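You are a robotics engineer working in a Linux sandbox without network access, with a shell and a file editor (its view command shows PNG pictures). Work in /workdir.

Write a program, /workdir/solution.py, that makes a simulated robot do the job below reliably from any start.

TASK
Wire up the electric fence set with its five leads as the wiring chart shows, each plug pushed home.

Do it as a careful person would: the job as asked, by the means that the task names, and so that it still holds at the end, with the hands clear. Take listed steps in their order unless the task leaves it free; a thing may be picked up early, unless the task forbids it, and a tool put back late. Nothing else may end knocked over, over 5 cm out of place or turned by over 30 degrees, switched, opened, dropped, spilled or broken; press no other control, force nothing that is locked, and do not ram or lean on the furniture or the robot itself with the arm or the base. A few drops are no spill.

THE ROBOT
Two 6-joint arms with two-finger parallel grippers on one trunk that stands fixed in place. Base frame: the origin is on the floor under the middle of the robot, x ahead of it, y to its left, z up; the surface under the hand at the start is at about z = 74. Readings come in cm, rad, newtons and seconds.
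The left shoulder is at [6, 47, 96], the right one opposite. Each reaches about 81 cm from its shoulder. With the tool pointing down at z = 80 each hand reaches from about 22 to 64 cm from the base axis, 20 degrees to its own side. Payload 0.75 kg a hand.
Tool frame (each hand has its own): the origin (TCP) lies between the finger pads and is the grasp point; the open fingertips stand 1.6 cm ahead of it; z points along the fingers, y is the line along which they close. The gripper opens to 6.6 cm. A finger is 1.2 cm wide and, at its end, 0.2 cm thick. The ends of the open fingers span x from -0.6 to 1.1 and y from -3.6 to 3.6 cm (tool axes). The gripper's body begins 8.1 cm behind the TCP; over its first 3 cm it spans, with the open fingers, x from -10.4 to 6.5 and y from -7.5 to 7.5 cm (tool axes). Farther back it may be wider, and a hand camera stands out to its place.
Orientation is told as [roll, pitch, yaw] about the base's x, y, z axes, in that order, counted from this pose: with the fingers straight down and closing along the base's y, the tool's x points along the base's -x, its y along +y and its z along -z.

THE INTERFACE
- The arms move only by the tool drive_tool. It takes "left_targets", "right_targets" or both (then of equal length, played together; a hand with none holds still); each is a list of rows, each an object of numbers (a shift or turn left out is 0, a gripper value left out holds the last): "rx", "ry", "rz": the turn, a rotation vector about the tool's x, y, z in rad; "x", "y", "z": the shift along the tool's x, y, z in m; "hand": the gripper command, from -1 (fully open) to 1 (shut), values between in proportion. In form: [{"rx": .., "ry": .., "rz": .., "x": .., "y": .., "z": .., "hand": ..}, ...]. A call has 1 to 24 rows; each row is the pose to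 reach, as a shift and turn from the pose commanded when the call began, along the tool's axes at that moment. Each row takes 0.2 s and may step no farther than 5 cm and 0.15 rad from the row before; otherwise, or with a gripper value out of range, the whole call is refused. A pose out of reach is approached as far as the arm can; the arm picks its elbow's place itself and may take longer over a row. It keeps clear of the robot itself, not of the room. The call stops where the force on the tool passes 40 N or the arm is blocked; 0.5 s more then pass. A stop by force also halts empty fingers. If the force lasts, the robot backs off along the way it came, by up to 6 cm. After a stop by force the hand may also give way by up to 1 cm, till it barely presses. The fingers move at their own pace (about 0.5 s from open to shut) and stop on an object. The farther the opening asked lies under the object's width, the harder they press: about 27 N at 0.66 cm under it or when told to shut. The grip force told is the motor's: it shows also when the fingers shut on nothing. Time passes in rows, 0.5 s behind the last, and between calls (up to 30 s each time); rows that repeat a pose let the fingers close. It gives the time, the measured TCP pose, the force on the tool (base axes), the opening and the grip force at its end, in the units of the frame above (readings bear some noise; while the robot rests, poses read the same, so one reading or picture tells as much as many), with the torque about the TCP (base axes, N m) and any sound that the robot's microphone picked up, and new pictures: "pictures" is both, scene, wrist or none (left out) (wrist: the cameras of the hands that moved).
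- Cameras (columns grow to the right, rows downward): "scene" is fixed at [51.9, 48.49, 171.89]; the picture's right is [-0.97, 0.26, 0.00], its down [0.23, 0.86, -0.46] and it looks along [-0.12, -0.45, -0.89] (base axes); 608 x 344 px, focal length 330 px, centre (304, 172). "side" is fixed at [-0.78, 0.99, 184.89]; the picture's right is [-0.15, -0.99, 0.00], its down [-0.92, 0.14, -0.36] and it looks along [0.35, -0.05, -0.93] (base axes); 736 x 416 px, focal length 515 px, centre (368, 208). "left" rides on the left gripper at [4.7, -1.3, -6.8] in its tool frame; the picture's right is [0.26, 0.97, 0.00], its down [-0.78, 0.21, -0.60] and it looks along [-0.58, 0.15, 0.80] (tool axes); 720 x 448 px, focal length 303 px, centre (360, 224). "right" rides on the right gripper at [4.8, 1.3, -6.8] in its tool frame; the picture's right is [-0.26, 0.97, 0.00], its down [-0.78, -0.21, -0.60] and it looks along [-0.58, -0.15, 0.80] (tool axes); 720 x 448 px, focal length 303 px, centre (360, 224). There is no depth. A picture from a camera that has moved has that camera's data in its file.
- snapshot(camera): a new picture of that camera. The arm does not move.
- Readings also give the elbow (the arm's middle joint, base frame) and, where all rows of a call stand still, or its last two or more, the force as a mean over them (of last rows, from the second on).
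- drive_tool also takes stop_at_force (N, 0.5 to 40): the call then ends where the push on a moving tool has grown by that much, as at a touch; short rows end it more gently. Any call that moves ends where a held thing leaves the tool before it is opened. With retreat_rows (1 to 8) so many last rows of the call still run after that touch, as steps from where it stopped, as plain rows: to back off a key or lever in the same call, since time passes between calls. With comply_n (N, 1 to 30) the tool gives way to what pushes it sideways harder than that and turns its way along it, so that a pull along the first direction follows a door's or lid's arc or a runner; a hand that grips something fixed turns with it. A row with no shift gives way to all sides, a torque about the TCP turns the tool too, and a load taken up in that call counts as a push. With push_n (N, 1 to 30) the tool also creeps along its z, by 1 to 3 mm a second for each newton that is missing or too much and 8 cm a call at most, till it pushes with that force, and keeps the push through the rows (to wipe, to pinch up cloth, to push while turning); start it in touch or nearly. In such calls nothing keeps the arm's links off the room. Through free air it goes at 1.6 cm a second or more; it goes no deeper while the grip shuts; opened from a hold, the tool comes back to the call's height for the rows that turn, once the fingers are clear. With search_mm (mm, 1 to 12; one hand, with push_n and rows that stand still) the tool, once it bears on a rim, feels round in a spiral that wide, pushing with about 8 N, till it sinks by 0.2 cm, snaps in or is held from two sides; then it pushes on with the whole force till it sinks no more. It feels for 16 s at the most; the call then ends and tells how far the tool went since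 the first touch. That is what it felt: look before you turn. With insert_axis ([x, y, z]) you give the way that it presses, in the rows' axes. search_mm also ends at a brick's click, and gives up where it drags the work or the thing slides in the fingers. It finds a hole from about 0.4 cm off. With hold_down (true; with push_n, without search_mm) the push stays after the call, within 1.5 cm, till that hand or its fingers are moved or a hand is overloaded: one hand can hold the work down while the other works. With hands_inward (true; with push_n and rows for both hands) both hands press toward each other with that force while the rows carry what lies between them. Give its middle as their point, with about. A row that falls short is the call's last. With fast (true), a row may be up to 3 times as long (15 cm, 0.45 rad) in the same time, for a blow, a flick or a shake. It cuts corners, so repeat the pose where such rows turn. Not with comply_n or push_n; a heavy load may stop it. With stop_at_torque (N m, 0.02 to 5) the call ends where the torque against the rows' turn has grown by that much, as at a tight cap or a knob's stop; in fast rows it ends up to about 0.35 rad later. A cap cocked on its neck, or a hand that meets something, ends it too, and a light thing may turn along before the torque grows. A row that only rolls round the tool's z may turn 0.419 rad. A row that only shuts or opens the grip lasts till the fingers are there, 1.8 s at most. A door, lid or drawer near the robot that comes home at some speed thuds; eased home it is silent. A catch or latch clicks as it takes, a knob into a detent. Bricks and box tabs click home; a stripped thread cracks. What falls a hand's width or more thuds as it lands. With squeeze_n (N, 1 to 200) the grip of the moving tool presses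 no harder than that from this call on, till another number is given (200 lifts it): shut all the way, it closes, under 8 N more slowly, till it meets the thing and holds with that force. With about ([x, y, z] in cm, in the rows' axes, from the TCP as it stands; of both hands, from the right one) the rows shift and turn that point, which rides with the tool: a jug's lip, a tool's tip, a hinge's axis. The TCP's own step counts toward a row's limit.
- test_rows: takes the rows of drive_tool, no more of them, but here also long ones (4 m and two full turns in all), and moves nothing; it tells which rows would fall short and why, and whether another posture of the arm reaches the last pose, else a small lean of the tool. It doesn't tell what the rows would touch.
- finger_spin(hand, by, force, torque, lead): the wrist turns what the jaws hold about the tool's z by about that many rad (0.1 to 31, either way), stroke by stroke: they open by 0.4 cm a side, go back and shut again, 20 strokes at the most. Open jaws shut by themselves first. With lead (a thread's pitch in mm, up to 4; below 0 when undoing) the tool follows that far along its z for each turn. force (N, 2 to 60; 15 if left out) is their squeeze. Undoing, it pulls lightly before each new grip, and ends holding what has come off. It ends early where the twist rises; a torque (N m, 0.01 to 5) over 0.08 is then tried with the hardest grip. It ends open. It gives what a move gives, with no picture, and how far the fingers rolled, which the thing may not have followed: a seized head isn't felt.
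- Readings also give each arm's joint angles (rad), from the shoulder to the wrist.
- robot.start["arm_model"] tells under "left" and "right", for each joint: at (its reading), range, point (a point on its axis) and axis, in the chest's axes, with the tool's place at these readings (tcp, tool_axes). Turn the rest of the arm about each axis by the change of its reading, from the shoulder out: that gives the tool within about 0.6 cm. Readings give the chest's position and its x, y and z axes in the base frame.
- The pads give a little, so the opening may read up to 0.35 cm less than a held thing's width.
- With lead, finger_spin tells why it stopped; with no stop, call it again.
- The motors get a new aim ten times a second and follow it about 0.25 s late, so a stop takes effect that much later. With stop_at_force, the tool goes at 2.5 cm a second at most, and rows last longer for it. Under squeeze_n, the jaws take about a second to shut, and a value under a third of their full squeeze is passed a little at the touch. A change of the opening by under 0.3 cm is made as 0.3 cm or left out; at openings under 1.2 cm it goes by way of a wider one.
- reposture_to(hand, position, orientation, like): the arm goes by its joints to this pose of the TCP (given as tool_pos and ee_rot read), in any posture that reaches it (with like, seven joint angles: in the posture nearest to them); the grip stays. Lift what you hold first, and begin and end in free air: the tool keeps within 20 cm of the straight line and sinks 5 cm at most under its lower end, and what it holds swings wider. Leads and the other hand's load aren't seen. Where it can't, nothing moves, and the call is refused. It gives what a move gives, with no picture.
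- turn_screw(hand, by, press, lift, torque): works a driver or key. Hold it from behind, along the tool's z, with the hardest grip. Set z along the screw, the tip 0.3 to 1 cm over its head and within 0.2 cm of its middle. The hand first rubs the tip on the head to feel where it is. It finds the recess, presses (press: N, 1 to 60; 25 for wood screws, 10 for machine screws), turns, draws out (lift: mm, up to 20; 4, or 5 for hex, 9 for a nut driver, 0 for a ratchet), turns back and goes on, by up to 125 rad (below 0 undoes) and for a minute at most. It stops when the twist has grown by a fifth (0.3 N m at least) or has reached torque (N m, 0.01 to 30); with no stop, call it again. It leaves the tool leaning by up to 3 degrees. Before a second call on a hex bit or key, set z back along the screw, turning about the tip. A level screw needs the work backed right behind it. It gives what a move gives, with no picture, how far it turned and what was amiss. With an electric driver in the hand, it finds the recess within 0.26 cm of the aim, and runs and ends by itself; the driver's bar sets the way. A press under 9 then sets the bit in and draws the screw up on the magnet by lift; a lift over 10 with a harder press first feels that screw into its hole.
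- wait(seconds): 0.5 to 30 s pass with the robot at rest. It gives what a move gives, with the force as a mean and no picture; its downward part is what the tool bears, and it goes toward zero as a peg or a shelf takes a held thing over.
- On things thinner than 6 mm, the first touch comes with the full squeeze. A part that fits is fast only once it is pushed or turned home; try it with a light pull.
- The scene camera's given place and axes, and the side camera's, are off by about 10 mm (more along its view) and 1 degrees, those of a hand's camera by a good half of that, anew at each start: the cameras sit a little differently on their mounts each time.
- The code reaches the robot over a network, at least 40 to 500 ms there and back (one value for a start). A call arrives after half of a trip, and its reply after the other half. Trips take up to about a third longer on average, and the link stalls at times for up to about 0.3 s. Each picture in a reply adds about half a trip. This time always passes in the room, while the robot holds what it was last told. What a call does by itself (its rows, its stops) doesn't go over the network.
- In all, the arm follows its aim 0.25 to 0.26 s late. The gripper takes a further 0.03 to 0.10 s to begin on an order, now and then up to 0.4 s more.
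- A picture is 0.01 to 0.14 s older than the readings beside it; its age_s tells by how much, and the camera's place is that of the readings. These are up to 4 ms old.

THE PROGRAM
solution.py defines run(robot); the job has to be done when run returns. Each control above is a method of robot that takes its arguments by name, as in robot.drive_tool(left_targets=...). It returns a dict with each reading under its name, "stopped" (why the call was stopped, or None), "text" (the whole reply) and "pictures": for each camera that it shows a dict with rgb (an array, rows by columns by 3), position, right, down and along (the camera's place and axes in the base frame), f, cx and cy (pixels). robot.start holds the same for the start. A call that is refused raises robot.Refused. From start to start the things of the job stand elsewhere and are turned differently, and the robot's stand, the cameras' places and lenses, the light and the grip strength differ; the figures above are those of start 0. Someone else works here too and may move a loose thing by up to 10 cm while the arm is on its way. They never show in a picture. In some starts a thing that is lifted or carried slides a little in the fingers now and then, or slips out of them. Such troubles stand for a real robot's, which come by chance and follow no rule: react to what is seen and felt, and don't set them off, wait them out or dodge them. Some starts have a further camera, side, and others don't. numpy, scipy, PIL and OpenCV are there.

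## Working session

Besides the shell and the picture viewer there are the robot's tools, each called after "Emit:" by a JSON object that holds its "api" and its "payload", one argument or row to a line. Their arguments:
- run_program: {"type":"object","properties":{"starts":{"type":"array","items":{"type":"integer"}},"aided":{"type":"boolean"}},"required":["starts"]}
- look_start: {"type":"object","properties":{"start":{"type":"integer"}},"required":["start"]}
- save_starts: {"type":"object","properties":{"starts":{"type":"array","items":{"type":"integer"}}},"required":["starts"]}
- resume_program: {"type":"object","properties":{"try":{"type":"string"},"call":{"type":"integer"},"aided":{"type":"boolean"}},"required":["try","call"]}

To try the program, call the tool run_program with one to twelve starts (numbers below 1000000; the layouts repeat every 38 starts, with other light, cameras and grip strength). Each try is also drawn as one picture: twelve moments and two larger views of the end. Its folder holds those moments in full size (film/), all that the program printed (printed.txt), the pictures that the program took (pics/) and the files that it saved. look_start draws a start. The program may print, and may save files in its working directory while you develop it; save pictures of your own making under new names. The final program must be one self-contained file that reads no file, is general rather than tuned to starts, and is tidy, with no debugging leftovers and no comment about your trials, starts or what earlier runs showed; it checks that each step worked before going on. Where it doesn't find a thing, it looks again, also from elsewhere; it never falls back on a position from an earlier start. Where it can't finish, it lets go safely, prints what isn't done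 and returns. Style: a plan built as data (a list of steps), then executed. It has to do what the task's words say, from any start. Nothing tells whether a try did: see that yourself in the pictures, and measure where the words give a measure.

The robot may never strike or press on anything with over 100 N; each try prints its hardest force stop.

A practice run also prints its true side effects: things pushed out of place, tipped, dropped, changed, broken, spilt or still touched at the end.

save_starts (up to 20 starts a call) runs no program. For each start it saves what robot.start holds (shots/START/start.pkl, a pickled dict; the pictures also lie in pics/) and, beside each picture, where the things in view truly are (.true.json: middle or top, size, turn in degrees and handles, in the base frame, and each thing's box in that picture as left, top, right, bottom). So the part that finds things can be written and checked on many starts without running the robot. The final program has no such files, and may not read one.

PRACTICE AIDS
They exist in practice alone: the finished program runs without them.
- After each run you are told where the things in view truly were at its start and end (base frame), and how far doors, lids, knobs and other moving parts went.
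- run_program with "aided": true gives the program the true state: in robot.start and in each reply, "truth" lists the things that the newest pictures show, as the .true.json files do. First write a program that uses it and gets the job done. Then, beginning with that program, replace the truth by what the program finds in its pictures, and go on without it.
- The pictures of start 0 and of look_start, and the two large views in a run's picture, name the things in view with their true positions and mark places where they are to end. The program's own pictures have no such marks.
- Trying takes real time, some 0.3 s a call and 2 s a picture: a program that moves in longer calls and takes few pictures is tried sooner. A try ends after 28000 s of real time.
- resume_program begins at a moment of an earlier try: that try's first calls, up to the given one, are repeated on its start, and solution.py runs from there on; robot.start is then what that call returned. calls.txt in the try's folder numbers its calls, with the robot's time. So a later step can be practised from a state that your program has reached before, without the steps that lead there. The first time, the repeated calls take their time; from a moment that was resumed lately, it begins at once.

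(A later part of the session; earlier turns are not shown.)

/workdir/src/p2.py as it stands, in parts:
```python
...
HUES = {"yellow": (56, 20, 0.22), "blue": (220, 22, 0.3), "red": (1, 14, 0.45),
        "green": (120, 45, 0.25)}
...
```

```bash
cd /workdir; cat src/p4.py
```

```text
# ------------------------------------------------------------------------------------- planning

PICK_OPENING, SNUG_OPENING, LOOK_OPENING = 2.8, 1.9, 1.3
GRIP_POINT = np.array([FINGER_MIDDLE, 0, 1.15])  # where a plug's axis is to cross the fingers
GRIP_BACK = 1.4  # how far behind the plug's front it is to cross them
CAMERA, SIGHT = np.array([4.7, 0, -6.8]), np.array([-0.28, 0, 0.96])  # a free line of sight
OUTWARD = {"left": 1, "right": -1}
BLOCKED = 1000.0  # the cost of what cannot be done

GRIPPER = np.vstack([
    grid((-3, 3), np.linspace(-7.5, 7.5, 7), (-8.1, -10)),   # rails
    grid((-10.9, -8.6, -6.3), (-2.2, 0, 2.2), (-9.4, -13)),  # motor
    grid((4.7, 6.6), (-3.3, 0, 3.3), (-6, -8)),              # camera
    grid((-2.6, 2.6), (-3.8, 3.8), (-4.4,)),                 # roots of the fingers
    grid((-3, 3), (-3, 3), (-14, -18, -23)),                 # wrist
])
FINGERTIPS = grid((-0.1, 0.75), (-1.7, 1.7), (FINGER_END,))
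FINGERS = np.vstack([finger_corners(PICK_OPENING, side, range(7)) for side in (-1, 1)])

# Limits for a hold from which a plug can be seen and pushed home: the angle between fingers and
# plug in degrees; how far behind its front it crosses them, and at which z; the x of its tip.
GOOD_HOLD = ((42, 65), (0.85, 1.9), (0, 1.5), (0, 4.4))
FAIR_HOLD = ((40, 69), (0.75, 2.0), (0, 1.67), (0, 4.6))
BARE_HOLD = ((34, 73), (0, 2.45), (0, 1.8), (0, 4.85))


@dataclass
class Grasp:
    """A way to take a plug: the angle from the fingers to the pin and the roll round the pin.

    Both may be arrays, for many grasps at once.
    """
    angle: float
    roll: float = 0.0
    cost: float = 0.0

    def down(self, plug):
        """The way across the plug along which the fingers go over it."""
        level = unit(np.cross(plug.axis, Z_AXIS) + 1e-9 * X_AXIS)
        roll = np.asarray(self.roll)[..., None]
        return np.cos(roll) * np.cross(plug.axis, level) - np.sin(roll) * level

    def pose(self, plug):
        """The tool's place and axes: the plug deep in the fingers, but these above its floor."""
        angle, down = np.asarray(self.angle)[..., None], self.down(plug)
        x = np.sin(angle) * plug.axis - np.cos(angle) * down
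        z = np.cos(angle) * plug.axis + np.sin(angle) * down
        axes = np.stack([x, np.cross(z, x), z], -1)
        place = plug.at(-GRIP_BACK) - axes @ GRIP_POINT
        lowest = place[..., 2:] + (axes[..., 2, :] @ FINGERTIPS.T).min(-1, keepdims=True)
        lift = np.maximum(0, plug.floor + 0.03 - lowest) / np.maximum(-down[..., 2:], 0.2)
        return place - lift * down, axes

    def hover(self, plug):
        place, axes = self.pose(plug)
        return place - 3.5 * axes[..., 2] + 1.5 * Z_AXIS, axes

    def held(self, plug):
        """The plug in the tool's frame."""
        place, axes = self.pose(plug)
        return Plug((plug.front - place) @ axes, plug.axis @ axes)


LEVELLING = Grasp(np.radians(51))
USUAL_HOLD = Grasp(np.radians(55)).held(Plug(np.zeros(3), X_AXIS))


def grip_back(held):
    """How far behind its front a held plug crosses the fingers."""
    return (held.front[0] - FINGER_MIDDLE) / held.axis[0]


def hold_is(limits, held):
    angle, back = np.degrees(np.arctan2(held.axis[0], held.axis[2])), grip_back(held)
    measures = angle, back, held.at(-back)[2], held.tip[0]
    return held.merit > 0.25 and all(low < it < high for it, (low, high) in zip(measures, limits))


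def upright_axes(arm, held):
    """The tool's axes, near the present ones, at which the held plug points straight down."""
    return turn_onto(arm.axes @ held.axis, -Z_AXIS) @ arm.axes


class Room:
    """What the arms must keep clear of, and ways around it."""

    def __init__(self, board=NOMINAL_BOARD):
        self.sockets = dict(zip(SOCKET_NAMES, socket_row(board)))
        self.low, self.high = socket_row(board).min(0), socket_row(board).max(0)
        self.taken = set()  # the sockets with a plug in them

    def obstacles(self):
        far, low, high = 500, self.low, self.high
        boxes = [((-far, -far, 0), (far, far, TABLE)),
                 ((-far, -far, 0), (17.3, far, 85)),           # the robot's stand
                 ((high[0] + 8, -far, 0), (far, far, 102)),    # chart and solar panel
                 (low - [5.2, 5, 9], high + [5.2, 5, -5]),     # the board
                 (low - [3.7, 3.2, 9], high + [3.7, 3.2, 0])]  # the boxes
        boxes += [(self.sockets[name] - 0.8, self.sockets[name] + [0.8, 0.8, 5])
                  for name in self.taken]
        return np.array(boxes, float)

    def distance(self, points, skip_table=False):
        """The least distance of a set of points from the obstacles; negative inside one."""
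        boxes = self.obstacles()[int(skip_table):]
        out = np.maximum(boxes[:, 0] - points[..., None, :], points[..., None, :] - boxes[:, 1])
        return (norm(np.maximum(out, 0)) + np.minimum(out.max(-1), 0)).min((-1, -2))

    def clearance(self, arm, joints, extra=None):
        place, axes, elbow = forward(arm.side, joints)
        shape = GRIPPER if extra is None else np.vstack([GRIPPER, extra])
        points = place[..., None, :] + shape @ np.swapaxes(axes, -1, -2)
        wrist = place - HAND * axes[..., 2]
        forearm = np.stack([wrist + share * (elbow - wrist) for share in (0, 0.3, 0.6)], -2)
        return np.minimum(self.distance(points), self.distance(forearm) - 3.5)

    def posture_cost(self, arm, joints):
        """High near the joints' limits, a stretched arm and obstacles."""
        room, joints = arm.leeway(joints), np.nan_to_num(joints)
        clearance, elbow = self.clearance(arm, joints), joints[..., 2]
        cost = (8 * np.maximum(0, 0.3 - room) + 6 * np.maximum(0, 0.8 - elbow)
                + 2 * np.maximum(0, 2 - clearance))
        return np.where((room > 0.06) & (clearance > 0.6) & (elbow > 0.33), cost, BLOCKED)

    def viewpoint(self, arm, target, distance, plane=None):
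        """A posture that shows a place from above, or from well outside a plane through it."""
        tilts = np.radians(grid(range(-50, 51, 10), range(-30, 41, 10), (0,)))
        axes = rotation(tilts) @ facing(-15 * OUTWARD[arm.side], 4)
        sights = axes @ SIGHT
        places = target - distance * sights - axes @ CAMERA
        postures = arm.posture(places, axes)
        rays = target - np.linspace(3, distance, 12)[:, None] * sights[:, None]
        costs = self.posture_cost(arm, postures) + 2 * norm(tilts)
        costs += 5 * (self.distance(rays, skip_table=True) < 0)
        costs += BLOCKED * ((places[:, 0] < 24) | (places[:, 2] < TABLE + 9))
        if plane is not None:
            costs += 12 * np.maximum(0, 0.6 - abs(sights @ plane))
        return postures[costs.argmin()], costs.min()

    def upright(self, arm, held, tip):
        """Postures that hold a plug upright with its tip at a place, and their costs."""
        yaws = np.arange(-42, 43, 7)
        axes = facing(0, -55)
        axes = about(2, np.radians(yaws)) @ turn_onto(axes @ held.axis, -Z_AXIS) @ axes
        postures = arm.posture(tip - axes @ held.tip, axes)
        return postures, self.posture_cost(arm, postures) + (yaws / 28) ** 2

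    def insertions(self, arm, held, socket):
        """Postures for the first look at a socket, and the costs of plugging in from them."""
        postures, costs = self.upright(arm, held, socket + [-5.5, 0, 2.5])
        seated, last_costs = self.upright(arm, held, socket - [0, 0, 1.5])
        wrist_flips = wrist_turn(postures, seated) > 2
        return postures, np.maximum(costs, last_costs) + BLOCKED * wrist_flips

    def onward_cost(self, arm, postures, socket):
        """The cost of plugging in what is held in each of these postures."""
        ends, costs = self.insertions(arm, USUAL_HOLD, socket)
        return (costs + 0.25 * wrist_turn(postures[:, None], ends)).min(1)

    def grasp(self, arm, plug, socket=None):
        """The best grasp of a plug: for plugging it into socket or, with none, for moving it."""
        angles = (55, 60) if socket is not None else (80, 90, 70, 60, 100, 110, 120)
        rolls = np.r_[0, np.outer((5, 10, 15, 22, 30, 45, 60, 80, 100), (1, -1)).ravel()]
        angle, roll = np.radians(grid(angles, rolls)).T
        grasps = Grasp(angle, roll)
        place, axes = grasps.pose(plug)
        postures = np.array([arm.posture(place, axes), arm.posture(*grasps.hover(plug))])
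        costs = self.posture_cost(arm, postures).max(0) + 2 * abs(angle - angle[0]) + abs(roll)
        costs += BLOCKED * (wrist_turn(*postures) > 1.5)
        shallow = norm(place + axes @ GRIP_POINT - plug.at(-GRIP_BACK))
        costs += 12 * np.maximum(0, shallow - 0.12) + BLOCKED * (shallow > 0.5)
        fingers = place[:, None] + FINGERS @ np.swapaxes(axes, 1, 2)
        costs += 5 * np.maximum(0, 0.6 - self.distance(fingers, skip_table=True))
        if socket is not None:
            costs += self.onward_cost(arm, postures[0], socket)
        best = costs.argmin()
        return Grasp(angle[best], roll[best], costs[best])

    def way(self, arm, goal, held=None, tether=None):
        """A clear path to a posture: straight there if that is free, otherwise higher up.

        tether is the place at which the held plug's cord is fast, and the cord's length.
        """
        extra = FINGERTIPS if held is None else np.vstack([FINGERTIPS, held.tip, held.rear])
        ends = np.array([arm.joints, goal])
        needed = min(2.0, self.clearance(arm, ends, extra).min() - 0.25)
        places, best = forward(arm.side, ends)[0], (-np.inf, None)
        for height in (0, 82, 86, 90, 95, 102):
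            first, last = (arm.line(np.r_[place[:2], max(place[2], height)], start=joints)
                           for place, joints in zip(places, ends))
            path = np.vstack([first, swing(arm.side, first[-1], last[-1]), last[::-1]])
            room = arm.leeway(path).min() - min(0.03, arm.leeway(ends).min() - 0.01)
            slack = min(self.clearance(arm, path, extra).min() - needed, 20 * room)
            if tether is not None:
                place, axes, _ = forward(arm.side, path)
                span = norm(place + axes @ held.rear - tether[0])
                slack = min(slack, max(tether[1], span[0], span[-1]) + 0.3 - span.max())
            if slack >= 0:
                return path
            best = max(best, (slack, path), key=lambda entry: entry[0])
        if best[0] + needed < min(0.3, needed):
            raise Trouble("no clear way for the arm")
        return best[1]
```

```bash
cd /workdir; sed -n 1,300p src/p5.py
```

```text
# -------------------------------------------------------------------------------------- the job


@dataclass(frozen=True)
class Lead:
    colour: str
    sockets: tuple
    cord: float  # how far the cord reaches between the boots without pulling


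WIRING_CHART = [
    Lead("yellow", ("PAINEL SOL", "REGULADOR SOL"), 26.0),
    Lead("blue", ("BATERIA 12 V", "REGULADOR BAT"), 26.0),
    Lead("black", ("REGULADOR CARGA", "ELETRIFICADOR 12 V"), 19.0),
    Lead("red", ("ELETRIFICADOR CERCA", "TESTE CERCA"), 26.0),
    Lead("green", ("ELETRIFICADOR TERRA", "TESTE TERRA"), 26.0),
]
CERTAIN = 0.45  # the merit from which a sighting counts as a plug
DETOUR = 1.0    # the cost of turning a plug in the fingers before it is taken to its socket
ENTERED = 0.9   # how deep a pin slides into its hole at the least before it has to be pushed
# The looks at a socket, the second closer: how far off it may be, and the standpoints of the
# pin's tip to try (before it, beside it, above it).
LOOKS_AT_SOCKET = [((0.4, 0.4, 0.25), ((5, 2.6, 1.2), (7, 3, 1), (5, -2.2, 1.2), (3.5, 2.6, 1.8))),
                   ((0.15, 0.15, 0.15), ((2.4, 1.6, 0.7), (3.8, 2, 0.7), (2.6, -1.4, 0.7)))]
FIRM_PUSH, HARDEST_PUSH = 23, 31  # N, as the arm reads them
HOME_GAP = 0.17  # the widest gap that may seem to be left under a plug that is home


class Job:
    def __init__(self, robot):
        self.arms = {side: Arm(robot, side) for side in OUTWARD}
        self.room = Room()
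        self.loose = {lead: [] for lead in WIRING_CHART}  # where the loose plugs were last seen
        self.tried = collections.Counter()  # how often an arm has set out for a socket

    def open_sockets(self, lead):
        return [name for name in lead.sockets if name not in self.room.taken]

    def anchor(self, lead):
        """Where the cord leaves the lead's seated plug, if there is one."""
        return next((Plug(self.room.sockets[name], -Z_AXIS).rear for name in lead.sockets
                     if name in self.room.taken), None)

    def chord(self, lead):
        """Points on the straight line between the lead's loose plugs."""
        plugs = self.loose[lead]
        return np.linspace(plugs[0].tip, plugs[-1].tip, 30) if plugs else np.zeros((0, 3))

    # moving

    @staticmethod
    def check(arm, done):
        if not done:
            raise Trouble(f"the {arm.side} arm stopped: {arm.reply['stopped'] or 'out of reach'}")

    def travel(self, arm, goal, **options):
        if arm.leeway(goal) < 0:
            raise Trouble(f"the {arm.side} arm does not reach there")
        self.check(arm, arm.follow(self.room.way(arm, goal), 3.5, **options))

    def carry(self, arm, lead, held, goal):
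        anchor = self.anchor(lead)
        tether = None if anchor is None else (anchor, lead.cord)
        self.check(arm, arm.follow(self.room.way(arm, goal, held, tether), 2.0))

    def park(self, side):
        arm = self.arms[side]
        goal = arm.posture([34, 50 * OUTWARD[side], 104], FINGERS_DOWN)
        if abs(goal - arm.joints).max() > 0.15:
            self.travel(arm, goal)

    def take_arm(self, side):
        """One arm works at a time, the other waits at its own end of the table."""
        self.park("left" if side == "right" else "right")
        return self.arms[side]

    def look_at(self, arm, target, distance=38, plane=None, opening=LOOK_OPENING):
        goal, cost = self.room.viewpoint(arm, target, distance, plane)
        if cost >= BLOCKED:
            raise Trouble(f"the {arm.side} arm has no place to look from")
        self.travel(arm, goal, opening=opening, settle=1, picture=True)
        return arm.view()

    def sink(self, arm, place, axes, way):
        """Goes the last bit to a pose along a way, or till a touch. Gives the way that is left."""
        self.check(arm, arm.move(place - 0.6 * way, axes, pace=0.6))
        for _ in range(12):
            miss = place - arm.place
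            left = miss @ way
            if left < 0.05 or arm.force[2] > TOUCH:
                break
            step = min(left, 0.2) * way + 0.5 * (miss - left * way)
            self.check(arm, arm.nudge(np.zeros(3), step))
        log("   sunk, miss", (arm.place - place) @ axes, "up %.2f" % ((place - arm.place) @ way), "Fz", arm.force[2])  #D
        arm.relax()
        return (place - arm.place) @ way

    # finding things

    def calibrate(self, arm, y):
        """Finds where the hand's camera sits on its mount."""
        for x in (30, 34, 27):
            wide = self.look_at(arm, np.array([x, y, TABLE]), opening=FULL_OPENING)
            arm.grip(LOOK_OPENING, 4, picture=True)
            shift, support = find_camera_mount([wide, arm.view()])
            log("mount", arm.side, shift, "%.2f" % support)  #D
            if support > 0.45:
                arm.adopt(replace(arm.calibration, camera=arm.calibration.camera + shift))
                return
        raise Trouble(f"the {arm.side} camera does not show the fingertips")

    def survey(self):
        """Finds the board, the errors of each arm's readings, and the loose plugs."""
        sightings, views = [], []

        def look(target, distance, plane=None):
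            views.append(self.look_at(arm, target, distance, plane))
            seen = identify_sockets(views[-1])
            return [(views[-1], seen)] if len(seen) >= 4 else []

        for side, y, near in (("right", -30, (6, 7)), ("left", 16, (3, 2))):
            arm = self.take_arm(side) if side == "left" else self.arms[side]
            self.calibrate(arm, y)
            views.append(arm.view())
            own = []
            for x, aside in ((40, 0), (49, 0), (58, 0), (53, 10), (45, -10), (56, -8)):
                if len(own) < 2:
                    own += look(np.array([x, y + aside, TABLE]), 38)
            if not own:
                raise Trouble(f"the {side} camera finds no sockets")
            self.room = Room(fit_board(sightings + own)[0])
            sightings += own + look(self.room.sockets[SOCKET_NAMES[near[0]]], 17)
            sightings += look(self.room.sockets[SOCKET_NAMES[near[1]]], 24, X_AXIS)
        board, calibrations = fit_board(sightings)
        log("board", board, [(v.arm.side[0], list(s)) for v, s in sightings])  #D
        self.room = Room(board)
        for arm, calibration in calibrations.items():
            arm.adopt(calibration)
        for view in views:
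            view.locate(view.arm.calibration)
        for lead in WIRING_CHART:
            self.loose[lead] = distinct(
                [plug for view in views for plug in self.plugs_in(view, lead, (0,))])[:2]
            log("loose", lead.colour, [(p.middle, round(p.merit, 2)) for p in self.loose[lead]])  #D

    def plugs_in(self, view, lead, dips, ground=TABLE, least=CERTAIN):
        """The lead's loose plugs on the table before and beside the board, or on the boxes."""
        def in_sight(place):
            return self.room.distance(np.linspace(place, view.place, 60), skip_table=True) > -1.2

        low, high = ((33, 30), (7, 30)) if ground == TABLE else ((4.5, 4), (4.5, 4))
        finder = PlugFinder(view, lead.colour, self.room.low[:2] - low, self.room.high[:2] + high,
                            ground)
        anchor = self.anchor(lead)
        return [plug for plug in finder.find(dips, in_sight) if plug.merit > least
                and (anchor is None or 5 < norm(plug.middle - anchor) < lead.cord + 7)]

    def find_loose(self, lead):
        """Looks for the lead's loose plugs: where they should be first, then all around."""
        wanted = len(self.open_sockets(lead))
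        x, y, _ = np.mean([self.room.sockets[name] for name in lead.sockets], 0)
        known = [plug.middle for plug in self.loose[lead]]
        spots = [np.mean(known, 0)] + known if wanted == len(known) == 2 else []
        expected = len(spots)
        spots += [np.array([x - back, y + aside, TABLE])
                  for aside in (0, 14, -14, 30, -30) for back in (13, 24, 5)]
        spots += [self.room.sockets[name] + [back, 0, 0]
                  for name in self.open_sockets(lead) for back in (0, 6)]
        arm, found = self.take_arm("left" if y > 0 else "right"), []
        for count, spot in enumerate(spots):
            ground = ground_under(spot)
            if len(found) >= (wanted if ground == TABLE else 1):
                break
            distance = 38 if ground == TABLE else 27
            if self.room.viewpoint(arm, spot, distance)[1] < BLOCKED:
                view = self.look_at(arm, spot, distance)
                dips = (0,) if count < expected else DIPS
                found = distinct(found + self.plugs_in(view, lead, dips, ground))
        log("found", lead.colour, [(p.middle, p.axis, round(p.merit, 2)) for p in found], "expected", known); log_truth(arm, lead.colour)  #D
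        if not found:
            raise Trouble(f"no loose {lead.colour} plug is in sight")
        self.loose[lead] = found[:wanted]
        return found[:wanted]

    def size_up(self, arm, lead, plug):
        """The plug's slant. It takes a second view, from the side."""
        last = plug.seen_from
        for _ in range(3):
            view = self.look_at(arm, plug.middle, 22, replace(plug, seen_from=last).plane)
            last, ground = view.place, ground_under(plug.middle)
            near = [seen for seen in self.plugs_in(view, lead, DIPS, ground, least=0.3)
                    if norm(seen.middle - plug.middle) < 12]
            if not near:
                continue
            seen, before = near[0], plug
            planes = np.array([before.plane, seen.plane])
            axis = unit(np.linalg.solve(planes.T @ planes + 0.01 * np.eye(3), seen.axis))
            log("   size up", seen.middle, seen.axis, "->", axis, "planes %.2f" % abs(planes[0] @ planes[1]))  #D
            plug = seen
            if abs((seen.middle - before.middle) @ before.plane) < 2 and axis[2] < 0.55:
                middle = seen.raised(rise_at(np.arcsin(-axis[2])) - rise_at(seen.dip)).middle
                start = Plug(middle + axis * BODY_LENGTH / 2, axis)
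                seen = fit_plug(view, start, seen.plane, (0.4, 0.15, 0.6, 0.01, 0.005), 1).settled()
                log("   sized", seen.middle, seen.axis, "%.2f" % seen.merit); log_truth(arm, lead.colour)  #D
                return seen
        raise Trouble(f"no two views of the {lead.colour} plug agree")

    @staticmethod
    def refind(arm, lead, plug, within):
        """The plug as the camera shows it from just above."""
        middle = plug.middle[:2]
        finder = PlugFinder(arm.view(), lead.colour, middle - within, middle + within, plug.floor)
        starts = [seen.raised(plug.middle[2] - seen.middle[2]).dipped(plug.dip)
                  for seen in finder.find((plug.dip,))[:1]]
        fits = [finder.fit(start, (0.4, 0.3, 0.3, 0.1, 0.02), 0.7) for start in starts + [plug]]
        seen = max(fits, key=lambda fit: fit.merit * (1 + 0.1 * fit.axis @ plug.axis)).settled()
        log("   refind", seen.middle, seen.axis, "moved", seen.middle - plug.middle, "%.2f" % seen.merit, len(starts))  #D
        if seen.merit < 0.3:
            raise Trouble(f"the {lead.colour} plug is no longer where it lay")
        return seen

    @staticmethod
    def see_held(arm, held, above=0.0):
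        """The held plug in the tool's frame, as the camera shows what is above a height."""
        view, place, axes = arm.view(), arm.place, arm.axes
        guess = Plug(place + axes @ held.front, axes @ held.axis)
        across = np.cross(axes[:, 1], guess.axis)
        seen = fit_plug(view, guess, across, (0.3, 0.3, 0.05, 0.15, 0.02), 2, above)
        if held.merit:
            unmoved = fit_plug(view, guess, across, (0.05, 0.05, 0.03, 0.02, 0.02), 0, above)
            log("     wide %.2f unmoved %.2f" % (seen.merit, unmoved.merit), (seen.tip - unmoved.tip) @ axes)  #D
            seen = unmoved if unmoved.merit > 0.9 * seen.merit else seen
        held = Plug((seen.front - place) @ axes, seen.axis @ axes, seen.merit)
        log("   held", held.front, "back %.2f depth %.2f angle %.1f skew %.1f" % (b := grip_back(held), held.at(-b)[2], np.degrees(np.arctan2(held.axis[0], held.axis[2])), np.degrees(held.axis[1])), "tip", held.tip, "%.2f" % held.merit)  #D
        return held

    # choosing

    def choose_grasp(self, arm, lead, plug, socket):
        """The best grasp, be it one for plugging in or one after which the plug is levelled."""
        direct, detour = self.room.grasp(arm, plug, socket), self.room.grasp(arm, plug)
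        detour.cost += DETOUR
        if detour.cost < min(direct.cost, BLOCKED):
            detour.cost += self.choose_spot(arm, arm.posture(*detour.hover(plug)), lead, socket)[0]
        return min(direct, detour, key=lambda grasp: grasp.cost)

    def choose_plug(self, lead, plugs):
        """Which arm takes which of the loose plugs to which socket."""
        options = []
        for side, plug, name in itertools.product(self.arms, plugs, self.open_sockets(lead)):
            socket = self.room.sockets[name]
            cost = self.choose_grasp(self.arms[side], lead, plug, socket).cost
            cost += 2 * self.tried[side, name]
            on_the_left = plug.middle[1] >= max(other.middle[1] for other in plugs)
            if len(plugs) == 2 and on_the_left != (name == lead.sockets[0]):
                cost += 5  # the cord would cross itself
            options.append((cost + 0.05 * norm(plug.middle - socket), side, plug, name))
        cost, side, plug, name = min(options, key=lambda option: option[0])
        if cost >= BLOCKED:
            raise Trouble(f"no arm gets at a {lead.colour} plug")
        self.tried[side, name] += 1
        return side, plug, name

    def choose_spot(self, arm, joints, lead, socket, avoid=()):
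        """The cost and the place for levelling a plug on the table, on its way to the socket."""
        room, anchor, origin = self.room, self.anchor(lead), forward(arm.side, joints)[0]
        cords = [self.chord(other) for other in WIRING_CHART if other != lead]
        others = np.vstack([np.zeros(3), *cords, *avoid])
        shifts = grid(np.arange(socket[0] - 25, socket[0] - 7.5, 1.5),
                      origin[1] + np.arange(-15, 16, 3), (0,))
        options = []
        for turn in np.radians(range(0, 360, 20)):
            plug = Plug((TABLE + BODY_RADIUS) * Z_AXIS, heading(turn))
            low, high = (arm.posture(place + shifts, axes)
                         for place, axes in (LEVELLING.pose(plug), LEVELLING.hover(plug)))
            costs = np.maximum(room.posture_cost(arm, low), room.posture_cost(arm, high))
            costs += BLOCKED * (wrist_turn(low, high) > 1.5) + room.onward_cost(arm, low, socket)
            costs += 0.3 * wrist_turn(high, joints) + 0.08 * norm((shifts - origin)[:, :2])
            points = shifts[:, None] + np.linspace(plug.at(-6), plug.tip, 5)
            costs += 1.5 * np.maximum(0, 2.5 - norm(points[:, :, None] - others).min((1, 2)))
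            costs += 5 * np.maximum(0, 1.5 - room.distance(points + 0.1 * Z_AXIS, skip_table=True))
            if anchor is not None:
                reach = shifts + plug.rear - anchor
                outward = unit(reach) @ plug.axis
                costs += 1 - outward + 3 * np.maximum(0, -outward)  # a folded cord keeps a kink
                costs += 3 * np.maximum(0, norm(reach) - lead.cord + 3)
            options.append((costs.min(), Plug(plug.front + shifts[costs.argmin()], plug.axis)))
        return min(options, key=lambda option: option[0])

    # handling a plug

    def approach(self, arm, lead, plug, socket):
        """Hovers over a plug till it has been seen from where its best grasp begins."""
        for _ in range(4):
            grasp = self.choose_grasp(arm, lead, plug, socket)
            log("grasp", np.degrees([grasp.angle, grasp.roll]), "cost %.1f" % grasp.cost)  #D
            if grasp.cost >= BLOCKED:
                raise Trouble(f"the {lead.colour} plug lies out of the gripper's way")
            goal = arm.posture(*grasp.hover(plug))
            self.travel(arm, goal, opening=PICK_OPENING, settle=1, picture=True)
```

```bash
cd /workdir; sed -n 301,600p src/p5.py
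```

```text
            before, plug = plug, self.refind(arm, lead, plug, 6)
            if norm(plug.middle - before.middle) < 2 and plug.axis @ before.axis > 0.98:
                return plug, grasp
        raise Trouble(f"the views of the {lead.colour} plug disagree")

    def lift(self, arm, held):
        self.check(arm, arm.move(arm.place + 3.5 * Z_AXIS, within=1.0, pace=1.0))
        return self.see_held(arm, held)

    def pick(self, arm, lead, plug, grasp):
        """Lines the fingers up with a plug and takes it. Gives it in the tool's frame."""
        for _ in range(3):
            place, axes = grasp.pose(plug)
            self.check(arm, arm.move(place - 1.8 * grasp.down(plug), axes, pace=1.5, settle=1,
                                     picture=True))
            before, plug = plug, self.refind(arm, lead, plug, 2)
            if plug.axis @ before.axis < 0.85:
                raise Trouble(f"the {lead.colour} plug has turned away")
            place, axes = grasp.pose(plug)
            off = norm(np.cross(place - arm.place, grasp.down(plug)))
            if off < 0.6 and axes[:, 1] @ arm.axes[:, 1] > 0.99:
                break
        down = grasp.down(plug)
        if self.sink(arm, place + 0.15 * down, axes, down) > 0.5:  # a finger is on something
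            self.check(arm, arm.move(arm.place - 0.5 * down, pace=0.6))
            arm.grip(SNUG_OPENING)
            self.sink(arm, place + 0.15 * down, axes, down)
        arm.grip(0, 4)
        if not arm.holds_plug:
            arm.grip(PICK_OPENING)
            raise Trouble(f"the fingers did not close on the {lead.colour} plug alone")
        return self.lift(arm, grasp.held(plug))

    def set_down(self, arm, lead, held, socket, avoid=()):
        """Draws the held plug onto the table; it turns in the eased fingers. Gives its place."""
        cost, spot = self.choose_spot(arm, arm.joints, lead, socket, avoid)
        if cost >= BLOCKED:
            raise Trouble(f"no room to set the {lead.colour} plug down")
        log("spot", spot.front, spot.axis, "cost %.1f" % cost)  #D
        place, axes = LEVELLING.pose(spot)
        self.carry(arm, lead, held, arm.posture(place + 3 * Z_AXIS - 2.5 * spot.axis, axes))
        arm.grip(0, 2, squeeze_n=7)
        self.check(arm, arm.move(place + 1.0 * Z_AXIS, axes, pace=0.7))
        self.sink(arm, place - 0.4 * Z_AXIS, axes, -Z_AXIS)
        return spot

    def level(self, arm, lead, held, socket):
        """Brings the held plug to a hold for plugging in, taking it anew on the table if needed."""
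        used = []
        while not hold_is(FAIR_HOLD if used else GOOD_HOLD, held):
            if len(used) == 2:
                raise Trouble(f"the {lead.colour} plug does not sit well in the fingers")
            spot = self.set_down(arm, lead, held, socket, used)
            used.append(spot.front)
            for _ in range(3):
                held = self.see_held(arm, LEVELLING.held(spot))
                if hold_is(FAIR_HOLD, held):
                    break
                arm.grip(SNUG_OPENING)
                slide = np.clip(grip_back(held) - GRIP_BACK, -1.5, 1.5) * spot.axis
                self.sink(arm, arm.place + slide - 0.3 * Z_AXIS, LEVELLING.pose(spot)[1], -Z_AXIS)
                arm.grip(0, 4)
            arm.grip(0, 4, squeeze_n=200)
            held = self.lift(arm, LEVELLING.held(spot))
        return held

    def stand_upright(self, arm, lead, held, socket):
        """Stands the held plug upright and brings it in front of the socket."""
        goals, costs = self.room.insertions(arm, held, socket)
        costs = costs + 0.25 * wrist_turn(goals, arm.joints)
        if costs.min() >= BLOCKED:
            raise Trouble("the plug cannot be held upright over its socket")
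        self.carry(arm, lead, held, goals[costs.argmin()])

    def bring_tip(self, arm, held, place, **options):
        axes = upright_axes(arm, held)
        self.check(arm, arm.move(place - axes @ held.tip, axes, pace=1.0, **options))

    def see_both(self, arm, held, hole, spread):
        """The held plug and the socket's hole in one picture; None for a hole that is unclear."""
        held = self.see_held(arm, held)
        if not hold_is(BARE_HOLD, held):
            raise Trouble("the plug has shifted in the fingers")
        found, merit = find_ring(arm.view(faint=3.0), hole, spread)
        log("   ring", found, "moved", found - hole, "%.2f" % merit)  #D
        return held, found if merit > 0.42 and norm((found - hole) / spread) < 4.5 else None

    def find_hole(self, arm, held, socket):
        """Comes up to the socket in two looks. Gives the held plug and the hole."""
        ahead = unit(arm.axes[:, 2] * [1, 1, 0])
        aside = np.cross(ahead, Z_AXIS) * OUTWARD[arm.side]
        hole = socket
        for spread, standpoints in LOOKS_AT_SOCKET:
            for back, beside, up in standpoints:
                self.bring_tip(arm, held, hole - back * ahead + beside * aside + up * Z_AXIS,
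                               within=0.45)
                held, seen = self.see_both(arm, held, hole, spread)
                if seen is not None:
                    hole = seen
                    break
        if hole is socket:
            raise Trouble("the socket does not show")
        return held, hole

    def lower(self, arm, held, hole):
        """Lowers the pin's tip on the hole, keeping it lined up, till it is in or held back."""
        held_back = 0.0
        for _ in range(20):
            miss = hole - arm.locate(held.tip)
            depth, off = miss[2], norm(miss[:2])
            log("   miss", miss * 10, "held back %.2f" % held_back)  #D
            if depth > 0.25 or held_back > 0.4:
                break
            drop = 0.15 if off < 0.12 or not -0.35 < depth < 0.05 else 0.0
            height = arm.place[2]
            self.check(arm, arm.nudge(held.tip, 0.7 * miss * [1, 1, 0] - drop * Z_AXIS))
            if depth > -0.1:
                held_back = max(0, held_back + 0.8 * drop - (height - arm.place[2]))

    def enter(self, arm, held, hole):
        """Lines the pin up with the hole and slides it in. Gives the held plug and the hole."""
        def depth():
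            return (hole - arm.locate(held.tip))[2]

        for _ in range(7):
            self.bring_tip(arm, held, hole + 0.6 * Z_AXIS, settle=1, picture=True)
            held, seen = self.see_both(arm, held, hole, (0.1, 0.1, 0.1))
            hole = hole if seen is None else seen
            off = norm((hole - arm.locate(held.tip))[:2])
            if off > 0.5 or arm.axes[2] @ held.axis > -np.cos(0.08):
                continue
            self.lower(arm, held, hole - 0.05 * unit(arm.axes[:, 2] * [1, 1, 0]))
            log("   entry depth %.2f" % depth())  #D
            if depth() > 0.1:
                arm.push_down(held.middle, hole, upright_axes(arm, held),
                              lambda: arm.force[2] > TOUCH or depth() > ENTERED + 0.4)
                log("   light push depth %.2f" % depth())  #D
                arm.relax()
            if depth() < ENTERED and arm.holds_plug:
                arm.feel_down()
                log("   felt depth %.2f" % depth())  #D
            if not arm.holds_plug:
                return held, hole
            if depth() > ENTERED:
                held = self.see_held(arm, held, hole[2] + 0.2)
                if depth() > ENTERED - 0.2:
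                    return held, hole
            arm.view()  #D
            self.check(arm, arm.move(arm.place + (depth() + 1) * Z_AXIS, within=0.6, pace=0.6))
            held = replace(held, merit=0)
        raise Trouble("the pin does not find the hole")

    def push_home(self, arm, held, hole, snaps):
        """Pushes the entered plug: till the count of snaps has grown and it bears firmly."""
        def enough():
            lowest = min(arm.locate(tip)[2] for tip in FINGERTIPS * [1, 0, 1])
            limit = FIRM_PUSH if arm.snaps > snaps else HARDEST_PUSH
            return arm.force[2] > limit or norm(arm.force) > 35 or lowest < hole[2] + 0.12

        arm.push_down(held.middle, hole, upright_axes(arm, held), enough)
        log("   pushed", "front over hole", (arm.locate(held.front) - hole) * 10, "snap", arm.snaps > snaps, "fingers %.2f" % (min(arm.locate(tip)[2] for tip in FINGERTIPS * [1, 0, 1]) - hole[2]), "Fz", arm.force[2])  #D
        arm.relax()

    def let_go(self, arm):
        self.check(arm, arm.grip(2.6))
        self.check(arm, arm.move(arm.place - 1.5 * arm.axes[:, 2] + 0.6 * Z_AXIS, within=0.7,
                                 pace=0.7))

    def regrip(self, arm, front):
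        """Takes hold of a plug that stands in its socket anew, a little higher up."""
        axes = upright_axes(arm, USUAL_HOLD)
        place = front + 0.3 * Z_AXIS - axes @ USUAL_HOLD.front
        self.check(arm, arm.move(place, axes, within=0.2, pace=0.5))
        arm.grip(0, 4)
        log("   regrip")  #D
        if not arm.holds_plug:
            raise Trouble("the plug does not stand in its socket")
        return Plug(USUAL_HOLD.at(0.3), USUAL_HOLD.axis)

    def seat(self, arm, held, hole, snaps):
        """Pushes the entered plug and lets go, till it is seen to stay home."""
        for _ in range(5):
            if arm.holds_plug:
                self.push_home(arm, held, hole, snaps)
            self.let_go(arm)
            gap, support = seating_gap(arm.view(), hole)
            log("   gap %.2f support %.2f snap %d" % (gap, support, arm.snaps > snaps), "hole", hole); log_truth(arm, " ")  #D
            if gap < HOME_GAP and support > (0.3 if arm.snaps > snaps else 0.55):
                return
            held = self.regrip(arm, hole + gap * Z_AXIS)
        raise Trouble("the plug does not stay home")

    def put_down(self, arm, lead, socket):
        """Lays the held plug on the table: flat if there is a way to, otherwise as it is held."""
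        arm.move(arm.place + 3.5 * Z_AXIS, within=1.0, pace=1.0)
        try:
            self.set_down(arm, lead, USUAL_HOLD, socket)
        except Trouble:
            log("   no flat set down:", sys.exc_info()[1])  #D
            arm.move(np.r_[min(arm.place[0], socket[0] - 12), arm.place[1:]], pace=1.5)
            arm.move(np.r_[arm.place[:2], TABLE + 2], pace=1.0, stop_at_force=8)

    def recover(self, arm, lead, socket):
        """Puts down what the hand holds, and draws back."""
        arm.relax()
        if arm.holds_plug:
            self.put_down(arm, lead, socket)
        arm.grip(PICK_OPENING, squeeze_n=200)
        if arm.place[2] < 90:
            arm.move(arm.place + 2 * Z_AXIS - 3 * arm.axes[:, 2], within=1.5, pace=1.5)

    # the steps

    def plug_in(self, lead):
        """One try at getting one more plug of the lead home."""
        side, plug, name = self.choose_plug(lead, self.find_loose(lead))
        arm, socket = self.take_arm(side), self.room.sockets[name]
        log("plug in", lead.colour, name, side, plug.middle)  #D
        try:
            plug, grasp = self.approach(arm, lead, self.size_up(arm, lead, plug), socket)
            held = self.level(arm, lead, self.pick(arm, lead, plug, grasp), socket)
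            self.stand_upright(arm, lead, held, socket)
            held, hole = self.find_hole(arm, held, socket)
            snaps = arm.snaps
            self.seat(arm, *self.enter(arm, held, hole), snaps)
        except Trouble:
            self.recover(arm, lead, socket)
            raise
        self.room.taken.add(name)
        self.loose[lead] = []
        print(f"The {lead.colour} plug in {name} is home.")
        arm.move(arm.place - 5 * arm.axes[:, 2], pace=1.5)

    def plan(self):
        """The steps after the survey. The leads nearest to the board come first, but leads that
        lie across each other keep the chart's order."""
        def nearness(lead):
            return np.mean([plug.front[0] for plug in self.loose[lead]] or [0])

        def across(one, other):
            return (norm(self.chord(one)[:, None] - self.chord(other)) < 2.5).any()

        waiting, steps = list(WIRING_CHART), []
        while waiting:
            lead = max((lead for k, lead in enumerate(waiting)
                        if not any(across(lead, other) for other in waiting[:k])), key=nearness)
            waiting.remove(lead)
            steps += [Step(f"plug in the {lead.colour} lead's {end} end", self.plug_in, (lead,))
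                      for end in ("first", "second")]
        return steps


@dataclass
class Step:
    title: str
    action: callable
    arguments: tuple = ()

    def attempt(self, tries=3):
        for _ in range(tries):
            try:
                self.action(*self.arguments)
                return True
            except Trouble as trouble:
                print(f"Could not {self.title}: {trouble}.")
        return False


def execute(plan, rounds=3):
    """Carries out the steps; one that keeps failing waits till the others are done."""
    for _ in range(rounds):
        plan = [step for step in plan if not step.attempt()]
    for step in plan:
        print("NOT DONE:", step.title)
    return not plan


def run(robot):
    job = Job(robot)
    if execute([Step("find the board and the leads", job.survey)]):
        execute(job.plan())
    execute([Step(f"draw the {side} hand clear", job.park, (side,)) for side in OUTWARD])
```

```bash
cd /workdir/dev; cat ev3.sh; cat ev3.py; cat q2.py; cat dv.py; ls ../runs | wc -l; du -sh ../runs; df -h /workdir | tail -1
```

```text
#!/bin/bash
rm -f ds0.pkl ds1.pkl; export OMP_NUM_THREADS=1; python ds3.py "$1" 0 $2 & python ds3.py "$1" 1 $2; wait; python - <<'E2'
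import pickle,collections,numpy as np
o=pickle.load(open('ds0.pkl','rb'))+pickle.load(open('ds1.pkl','rb'))
for k in ('survey','far','side','near'):
    m=np.array([x[5] for x in o if x[3]==k and x[4]=='ok'])
    print(k,'ok',len(m),'weak',(m<0.45).sum(),'pct',np.percentile(m,(5,25,50)).round(2),'miss',sum(x[3:5]==(k,'miss') for x in o),'rev',[x[5] for x in o if x[3:5]==(k,'rev')],'false',sorted([x[5] for x in o if x[3:5]==(k,'false')])[-6:])
print([x[:2] for x in o if x[4]=='miss' and x[3]!='survey'])
E2
from dv import *
import re
S=module('p1','p2','p3','p4','p5'); norm=S.norm
np.set_printoptions(precision=2,suppress=True); ims=[];lab=[]
for r,n in (('049_start14',706),('049_start37',611),('037_start15',629),('037_start15',640),('037_start15',646),('037_start4',711)):
    run=f'../runs/{r}'; L=open(run+'/log.txt').read().split('\n')
    board=np.array(re.findall(r'-?[\d.]+',[l for l in L if l.startswith('board')][0].split(']')[0]),float)
    d=load(f'{run}/d/{n:04d}.pkl'); room=S.Room(board); v=getview(S,d)
    T=[t for t in d['truth'] if t['name']=='black jack plug' and t['centre'][2]<79]; ce=np.array(T[0]['centre']); print(r,n,ce,T[0]['tilt'])
    f=S.PlugFinder(v,'black',room.low[:2]-(33,30),room.high[:2]+(7,30),74.)
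    px=v.project(ce).astype(int); 
    B=[b for b in f.blobs() if norm(v.project(b)-px)<45]
    S.log=lambda *a:print(*a)
    for b in B:
        print(' blob',b)
        for dip in S.DIPS: list(f.readings(b,dip))
    x0,y0=np.clip(px-70,0,[580,308]); ims.append(cv2.resize(v.image[y0:y0+140,x0:x0+140].astype(np.uint8),(350,350),interpolation=cv2.INTER_CUBIC)); lab.append(f'{r}:{n}')
    i,j=((ce[:2]-f.places[0,0,:2])/f.STEP).astype(int); m=np.dstack([f.body,f.grey,f.seen*0.4])[i-56:i+56,j-56:j+56]
    ims.append(cv2.resize((m*255).astype(np.uint8),(350,350))); lab.append('')
tile(ims,4,labels=lab,scale=1)
import sys; sys.path.insert(0,'/workdir/dev'); sys.path.insert(0,'/workdir')
import numpy as np, cv2, glob, pickle, types, time
from devlog import load; from tile import tile
def module(*parts):
    m=types.ModuleType('S'); sys.modules['S']=m; src=''.join(open(f'/workdir/src/{p}.py').read() for p in parts)
    m.log_call=lambda *a:None; m.log=lambda *a:None; exec(compile(src,'S','exec'),m.__dict__); return m
def getarm(S,d,h=None):
    if isinstance(d,str): d=load(d)
    h=h or d['side']; a=S.Arm(types.SimpleNamespace(start=d),h)
    a.adopt(S.Calibration(*d['cal'])); return a
def getview(S,d,**k): return getarm(S,d,**k).view()
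def draw(v,pts,box=None,k=3,pad=20):
    U=np.vstack([v.project(np.reshape(p,(-1,3))) for p in pts])
    if box is None: box=[max(0,int(U[:,0].min())-pad),max(0,int(U[:,1].min())-pad),max(30,int(U[:,0].max())+pad),max(30,int(U[:,1].max())+pad)]
    im=cv2.resize(v.image.astype(np.uint8)[box[1]:box[3],box[0]:box[2]],None,fx=k,fy=k,interpolation=cv2.INTER_CUBIC)
    for u in U: cv2.circle(im,tuple(np.round(((u-box[:2]+0.5)*k-0.5)*4).astype(int).tolist()),5,(255,0,255),-1,cv2.LINE_AA,2)
    return im
105
6.2G	../runs
/dev/vda        252G  8.0G   74G  10% /cat: ev3.py: No such file or directory
```

```bash
cd /workdir/dev; cat ds3.py; cat sum.sh; cat lg.sh; cat drag.py; ls ../runs
```

```text
# Job.plugs_in on recorded far and side views: found, missed, false
from dv import *
import re
S=module('p1','p2','p3','p4','p5'); norm=S.norm
import os; exec(os.environ.get('PATCH',''),S.__dict__)
part=int(sys.argv[2]); out=[]; T0=time.time()
for run in sorted(r for g in sys.argv[1].split() for r in glob.glob('../runs/'+g))[part::2]:
    L=open(run+'/log.txt').read().split('\n'); n=0; jobs=[]
    board=np.array(re.findall(r'-?[\d.]+',[l for l in L if l.startswith('board')][0].split(']')[0]),float)
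    job=S.Job.__new__(S.Job); job.room=S.Room(board); taken=set(); cur=None; pend=[]; surveyed=False
    for l in L:
        m=re.match(r'  \[(\d+)\].*w=([\d.]+).*PIC',l)
        if m: n=int(m[1]); pend.append(n)
        if l.startswith('board'): jobs+=[(k,c.colour,set(),'survey') for k in pend for c in S.WIRING_CHART]
        m=re.match(r'The (\w+) plug in (.*) is home',l)
        if m: taken=taken|{m[2]}
        if l.startswith('found'): jobs.append((n,l.split()[1],taken,'far'))
        if l.startswith('plug in'): col=l.split()[2]
        if l.startswith('   refind'): jobs.append((n,col,taken,'near'))
        if l.startswith('   size up') or 'close by' in l: jobs.append((n,col,taken,'side'))
    cal={}
    for f in sorted(glob.glob(run+'/d/*.pkl'))[::-1]:
        d=pickle.load(open(f,'rb')); cal.setdefault(d['side'],d['cal'])
        if len(cal)==2: break
    for n,col,taken,kind in jobs:
        if len(sys.argv)>3 and col not in sys.argv[3]: continue
        d=load(f'{run}/d/{n:04d}.pkl'); d['cal']=cal[d['side']]; v=getview(S,d); job.room.taken=taken
        lead=[x for x in S.WIRING_CHART if x.colour==col][0]
        T=[t for t in d.get('truth',[]) if t['name']==col+' jack plug' and t['centre'][2]<78]
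        used=set(); c=v.tool_place[:2]
        if kind=='near':
            T=[t for t in T if norm(np.array(t['centre'][:2])-c)<8]
            if not T: continue
            c=np.array(T[0]['centre'][:2]); P=S.PlugFinder(v,col,c-3,c+3,74.).find((np.radians(90-T[0]['tilt']),))
        else: P=job.plugs_in(v,lead,(0,) if kind=='survey' else S.DIPS,least=0.3)
        for t in T:
            ce=np.array(t['centre']); px=v.project(ce)
            Q=[(norm((p.raised(ce[2]-p.at(-0.3)[2]).middle-ce)[:2]),i) for i,p in enumerate(P)]; Q=[q for q in Q if q[0]<(3.5 if kind=='side' else 2.8)]
            if not Q:
                if v.inside(px) and 40<px[0]<680 and px[1]>25 and v.past_fingers()[int(px[1]),int(px[0])]: out.append((run[17:],n,col,kind,'miss',0,px.round()))
                continue
            i=min(Q)[1]; used.add(i); p=P[i]; q=p.raised(ce[2]-p.at(-0.3)[2])
            out.append((run[17:],n,col,kind,'ok' if (ce-q.middle)[:2]@p.axis[:2]>0 else 'rev',round(float(p.merit),2),p.middle.round(1),round(p.dip,2),90-t['tilt']))
        out+=[(run[17:],n,col,kind,'false',round(float(p.merit),2),p.middle.round(1)) for i,p in enumerate(P) if i not in used]
pickle.dump(out,open(f'ds{part}.pkl','wb')); print(time.time()-T0)
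#!/bin/bash
# short summary of a run's log
for d in "$@"; do echo "== $d  home: $(grep -c 'is home\.' $d/log.txt) $(grep -o '^  \[[0-9]*\] t=[0-9]*' $d/log.txt | tail -1)"; awk '/^  \[[0-9]+\]/{n=$1; if ($0 ~ /stopped|left the tool|thud/ && $0 !~ /it sank and bears/) print n, substr($0, index($0,"stopped"),110)} /^plug in/{w=$3" "$4" "$5} /^   gap/{if ($2>0.1||$4<0.45||$6==0) print n,w,$1,$2,$4,$6} /^Could not|^NOT|CRASH|Error/{print n, $0}' $d/log.txt | sed "s/Could not plug in the//" | cut -c1-140; done
#!/bin/bash
# lg.sh RUN from to
awk -v a=$2 -v b=$3 '/^  \[[0-9]+\]/{n=substr($1,2,length($1)-2)+0} n>=a && n<=b' /workdir/runs/$1/log.txt | grep -v "candidate\|^     wide" | sed 's/ q=\[[^]]*\]//; s/stops so far.*//; s/np.float64//g; s/array//g' | cut -c1-${4:-200}
from dv import *
import re
for run in sorted(sum((glob.glob('../runs/'+g) for g in sys.argv[1:]),[])):
    L=open(run+'/log.txt').read().split('\n'); n=0; work={}; cur=None; order=[]
    for l in L:
        m=re.match(r'  \[(\d+)\]',l)
        if m: n=int(m[1]); work[n]=cur
        m=re.match(r'plug in (\w+)',l)
        if m: cur=m[1]; order+=[cur]*(cur not in order)
    last={}; moved={}
    for f in sorted(glob.glob(run+'/d/*.pkl')):
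        n=int(f[-8:-4]); d=pickle.load(open(f,'rb'))
        for col in ('yellow','blue','black','red','green'):
            P=np.array([t['centre'] for t in d.get('truth',[]) if t['name']==col+' jack plug'])
            if len(P)==2:
                if col in last and col!=work.get(n) and col!=work.get(last[col][1]):
                    x=min(np.linalg.norm(P-last[col][0],axis=1).max(),np.linalg.norm(P[::-1]-last[col][0],axis=1).max())
                    if x>0.5: k=(work.get(n),col); moved[k]=moved.get(k,0)+x
                last[col]=(P,n)
    print(run[8:],order,{f'{a}>{b}':round(float(x),1) for (a,b),x in moved.items() if x>1.5})
002_start1
004_start0
005_start0
006_start0
007_start0
007_start2
007_start7
007_start8
008_start8
009_start8
010_start0
011_start3
011_start8
012_start0
013_start3
014_start0
015_start0
016_start0
017_start0
018_start0
019_start1
019_start11
019_start13
019_start14
019_start19
019_start22
019_start26
019_start3
019_start31
019_start35
019_start37
019_start7
020_start11
020_start13
020_start22
020_start26
020_start35
020_start6
021_start0
021_start2
022_start0
022_start2
023_start0
024_start0
024_start2
024_start35
024_start7
025_start0
026_start7
027_start7
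028_start0
028_start26
028_start7
029_start12
029_start2
029_start20
029_start27
029_start4
029_start5
029_start7
029_start9
030_start20
030_start4
030_start7
030_start9
031_start2
031_start4
031_start9
032_start9
033_start9
034_start4
035_start4
036_start4
037_start0
037_start12
037_start15
037_start20
037_start23
037_start3
037_start30
037_start4
037_start6
037_start9
038_start12
039_start20
040_start9
041_start20
042_start9
043_start6
044_start6
045_start6
046_start9
047_start20
048_start42
048_start44
049_start14
049_start22
049_start25
049_start28
049_start31
049_start33
049_start37
049_start42
049_start44
049_start50
```

```bash
cd /workdir/dev; cat > pa.txt <<'EOF'
def likeness(colours, seen, colour):
    hue, saturation, value = np.moveaxis(cv2.cvtColor(colours / 255, cv2.COLOR_RGB2HSV), -1, 0)
    wood = np.float32(seen & (hue > 12) & (hue < 48) & (saturation > 0.15))
    share, tint, light = (cv2.blur(wood * part, (61, 61)) + 1e-3 * usual for part, usual in ((1, 1), (saturation, 0.5), (value, 0.5)))
    grey = np.clip((0.8 - saturation * share / tint) / 0.25, 0, 1)
    black = grey * np.clip((LIM - value * share / light) / WID, 0, 1)
    if colour == "black":
        return black, grey, black
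    middle, tolerance, least = HUES[colour]
    off = abs((hue - middle + 180) % 360 - 180) / tolerance
    body = np.clip((1 - off) / 0.35, 0, 1) * np.clip((saturation - least) / 0.1 + 0.5, 0, 1)
    return body, grey, black
EOF
for v in "LIM=0.85;WID=0.2" "LIM=0.95;WID=0.35"; do echo $v; PATCH="$v
$(cat pa.txt)" ./ev3.sh '037_* 049_*' black; done
```

```text
LIM=0.85;WID=0.2
195.2060890197754
205.16815066337585
survey ok 130 weak 3 pct [0.57 0.76 0.83] miss 1 rev [0.48, 0.44, 0.31, 0.3] false [0.36, 0.36, 0.38, 0.38, 0.39, 0.45]
far ok 78 weak 0 pct [0.62 0.78 0.86] miss 2 rev [] false [0.32, 0.34, 0.34, 0.34, 0.36, 0.38]
side ok 67 weak 3 pct [0.5  0.7  0.81] miss 2 rev [0.44, 0.38, 0.46] false []
near ok 85 weak 0 pct [0.68 0.81 0.94] miss 0 rev [] false []
[('15', 633), ('15', 638), ('15', 640), ('4', 711)]
LIM=0.95;WID=0.35
212.33461904525757
224.17812132835388
survey ok 130 weak 3 pct [0.57 0.75 0.82] miss 1 rev [0.48, 0.43, 0.31, 0.3] false [0.34, 0.34, 0.35, 0.35, 0.36, 0.47]
far ok 78 weak 0 pct [0.61 0.76 0.84] miss 2 rev [] false [0.31, 0.31, 0.32, 0.34, 0.34, 0.34]
side ok 69 weak 3 pct [0.46 0.69 0.8 ] miss 2 rev [0.38] false []
near ok 85 weak 0 pct [0.68 0.8  0.93] miss 0 rev [] false []
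[('15', 633), ('15', 638), ('15', 640), ('4', 711)]
```

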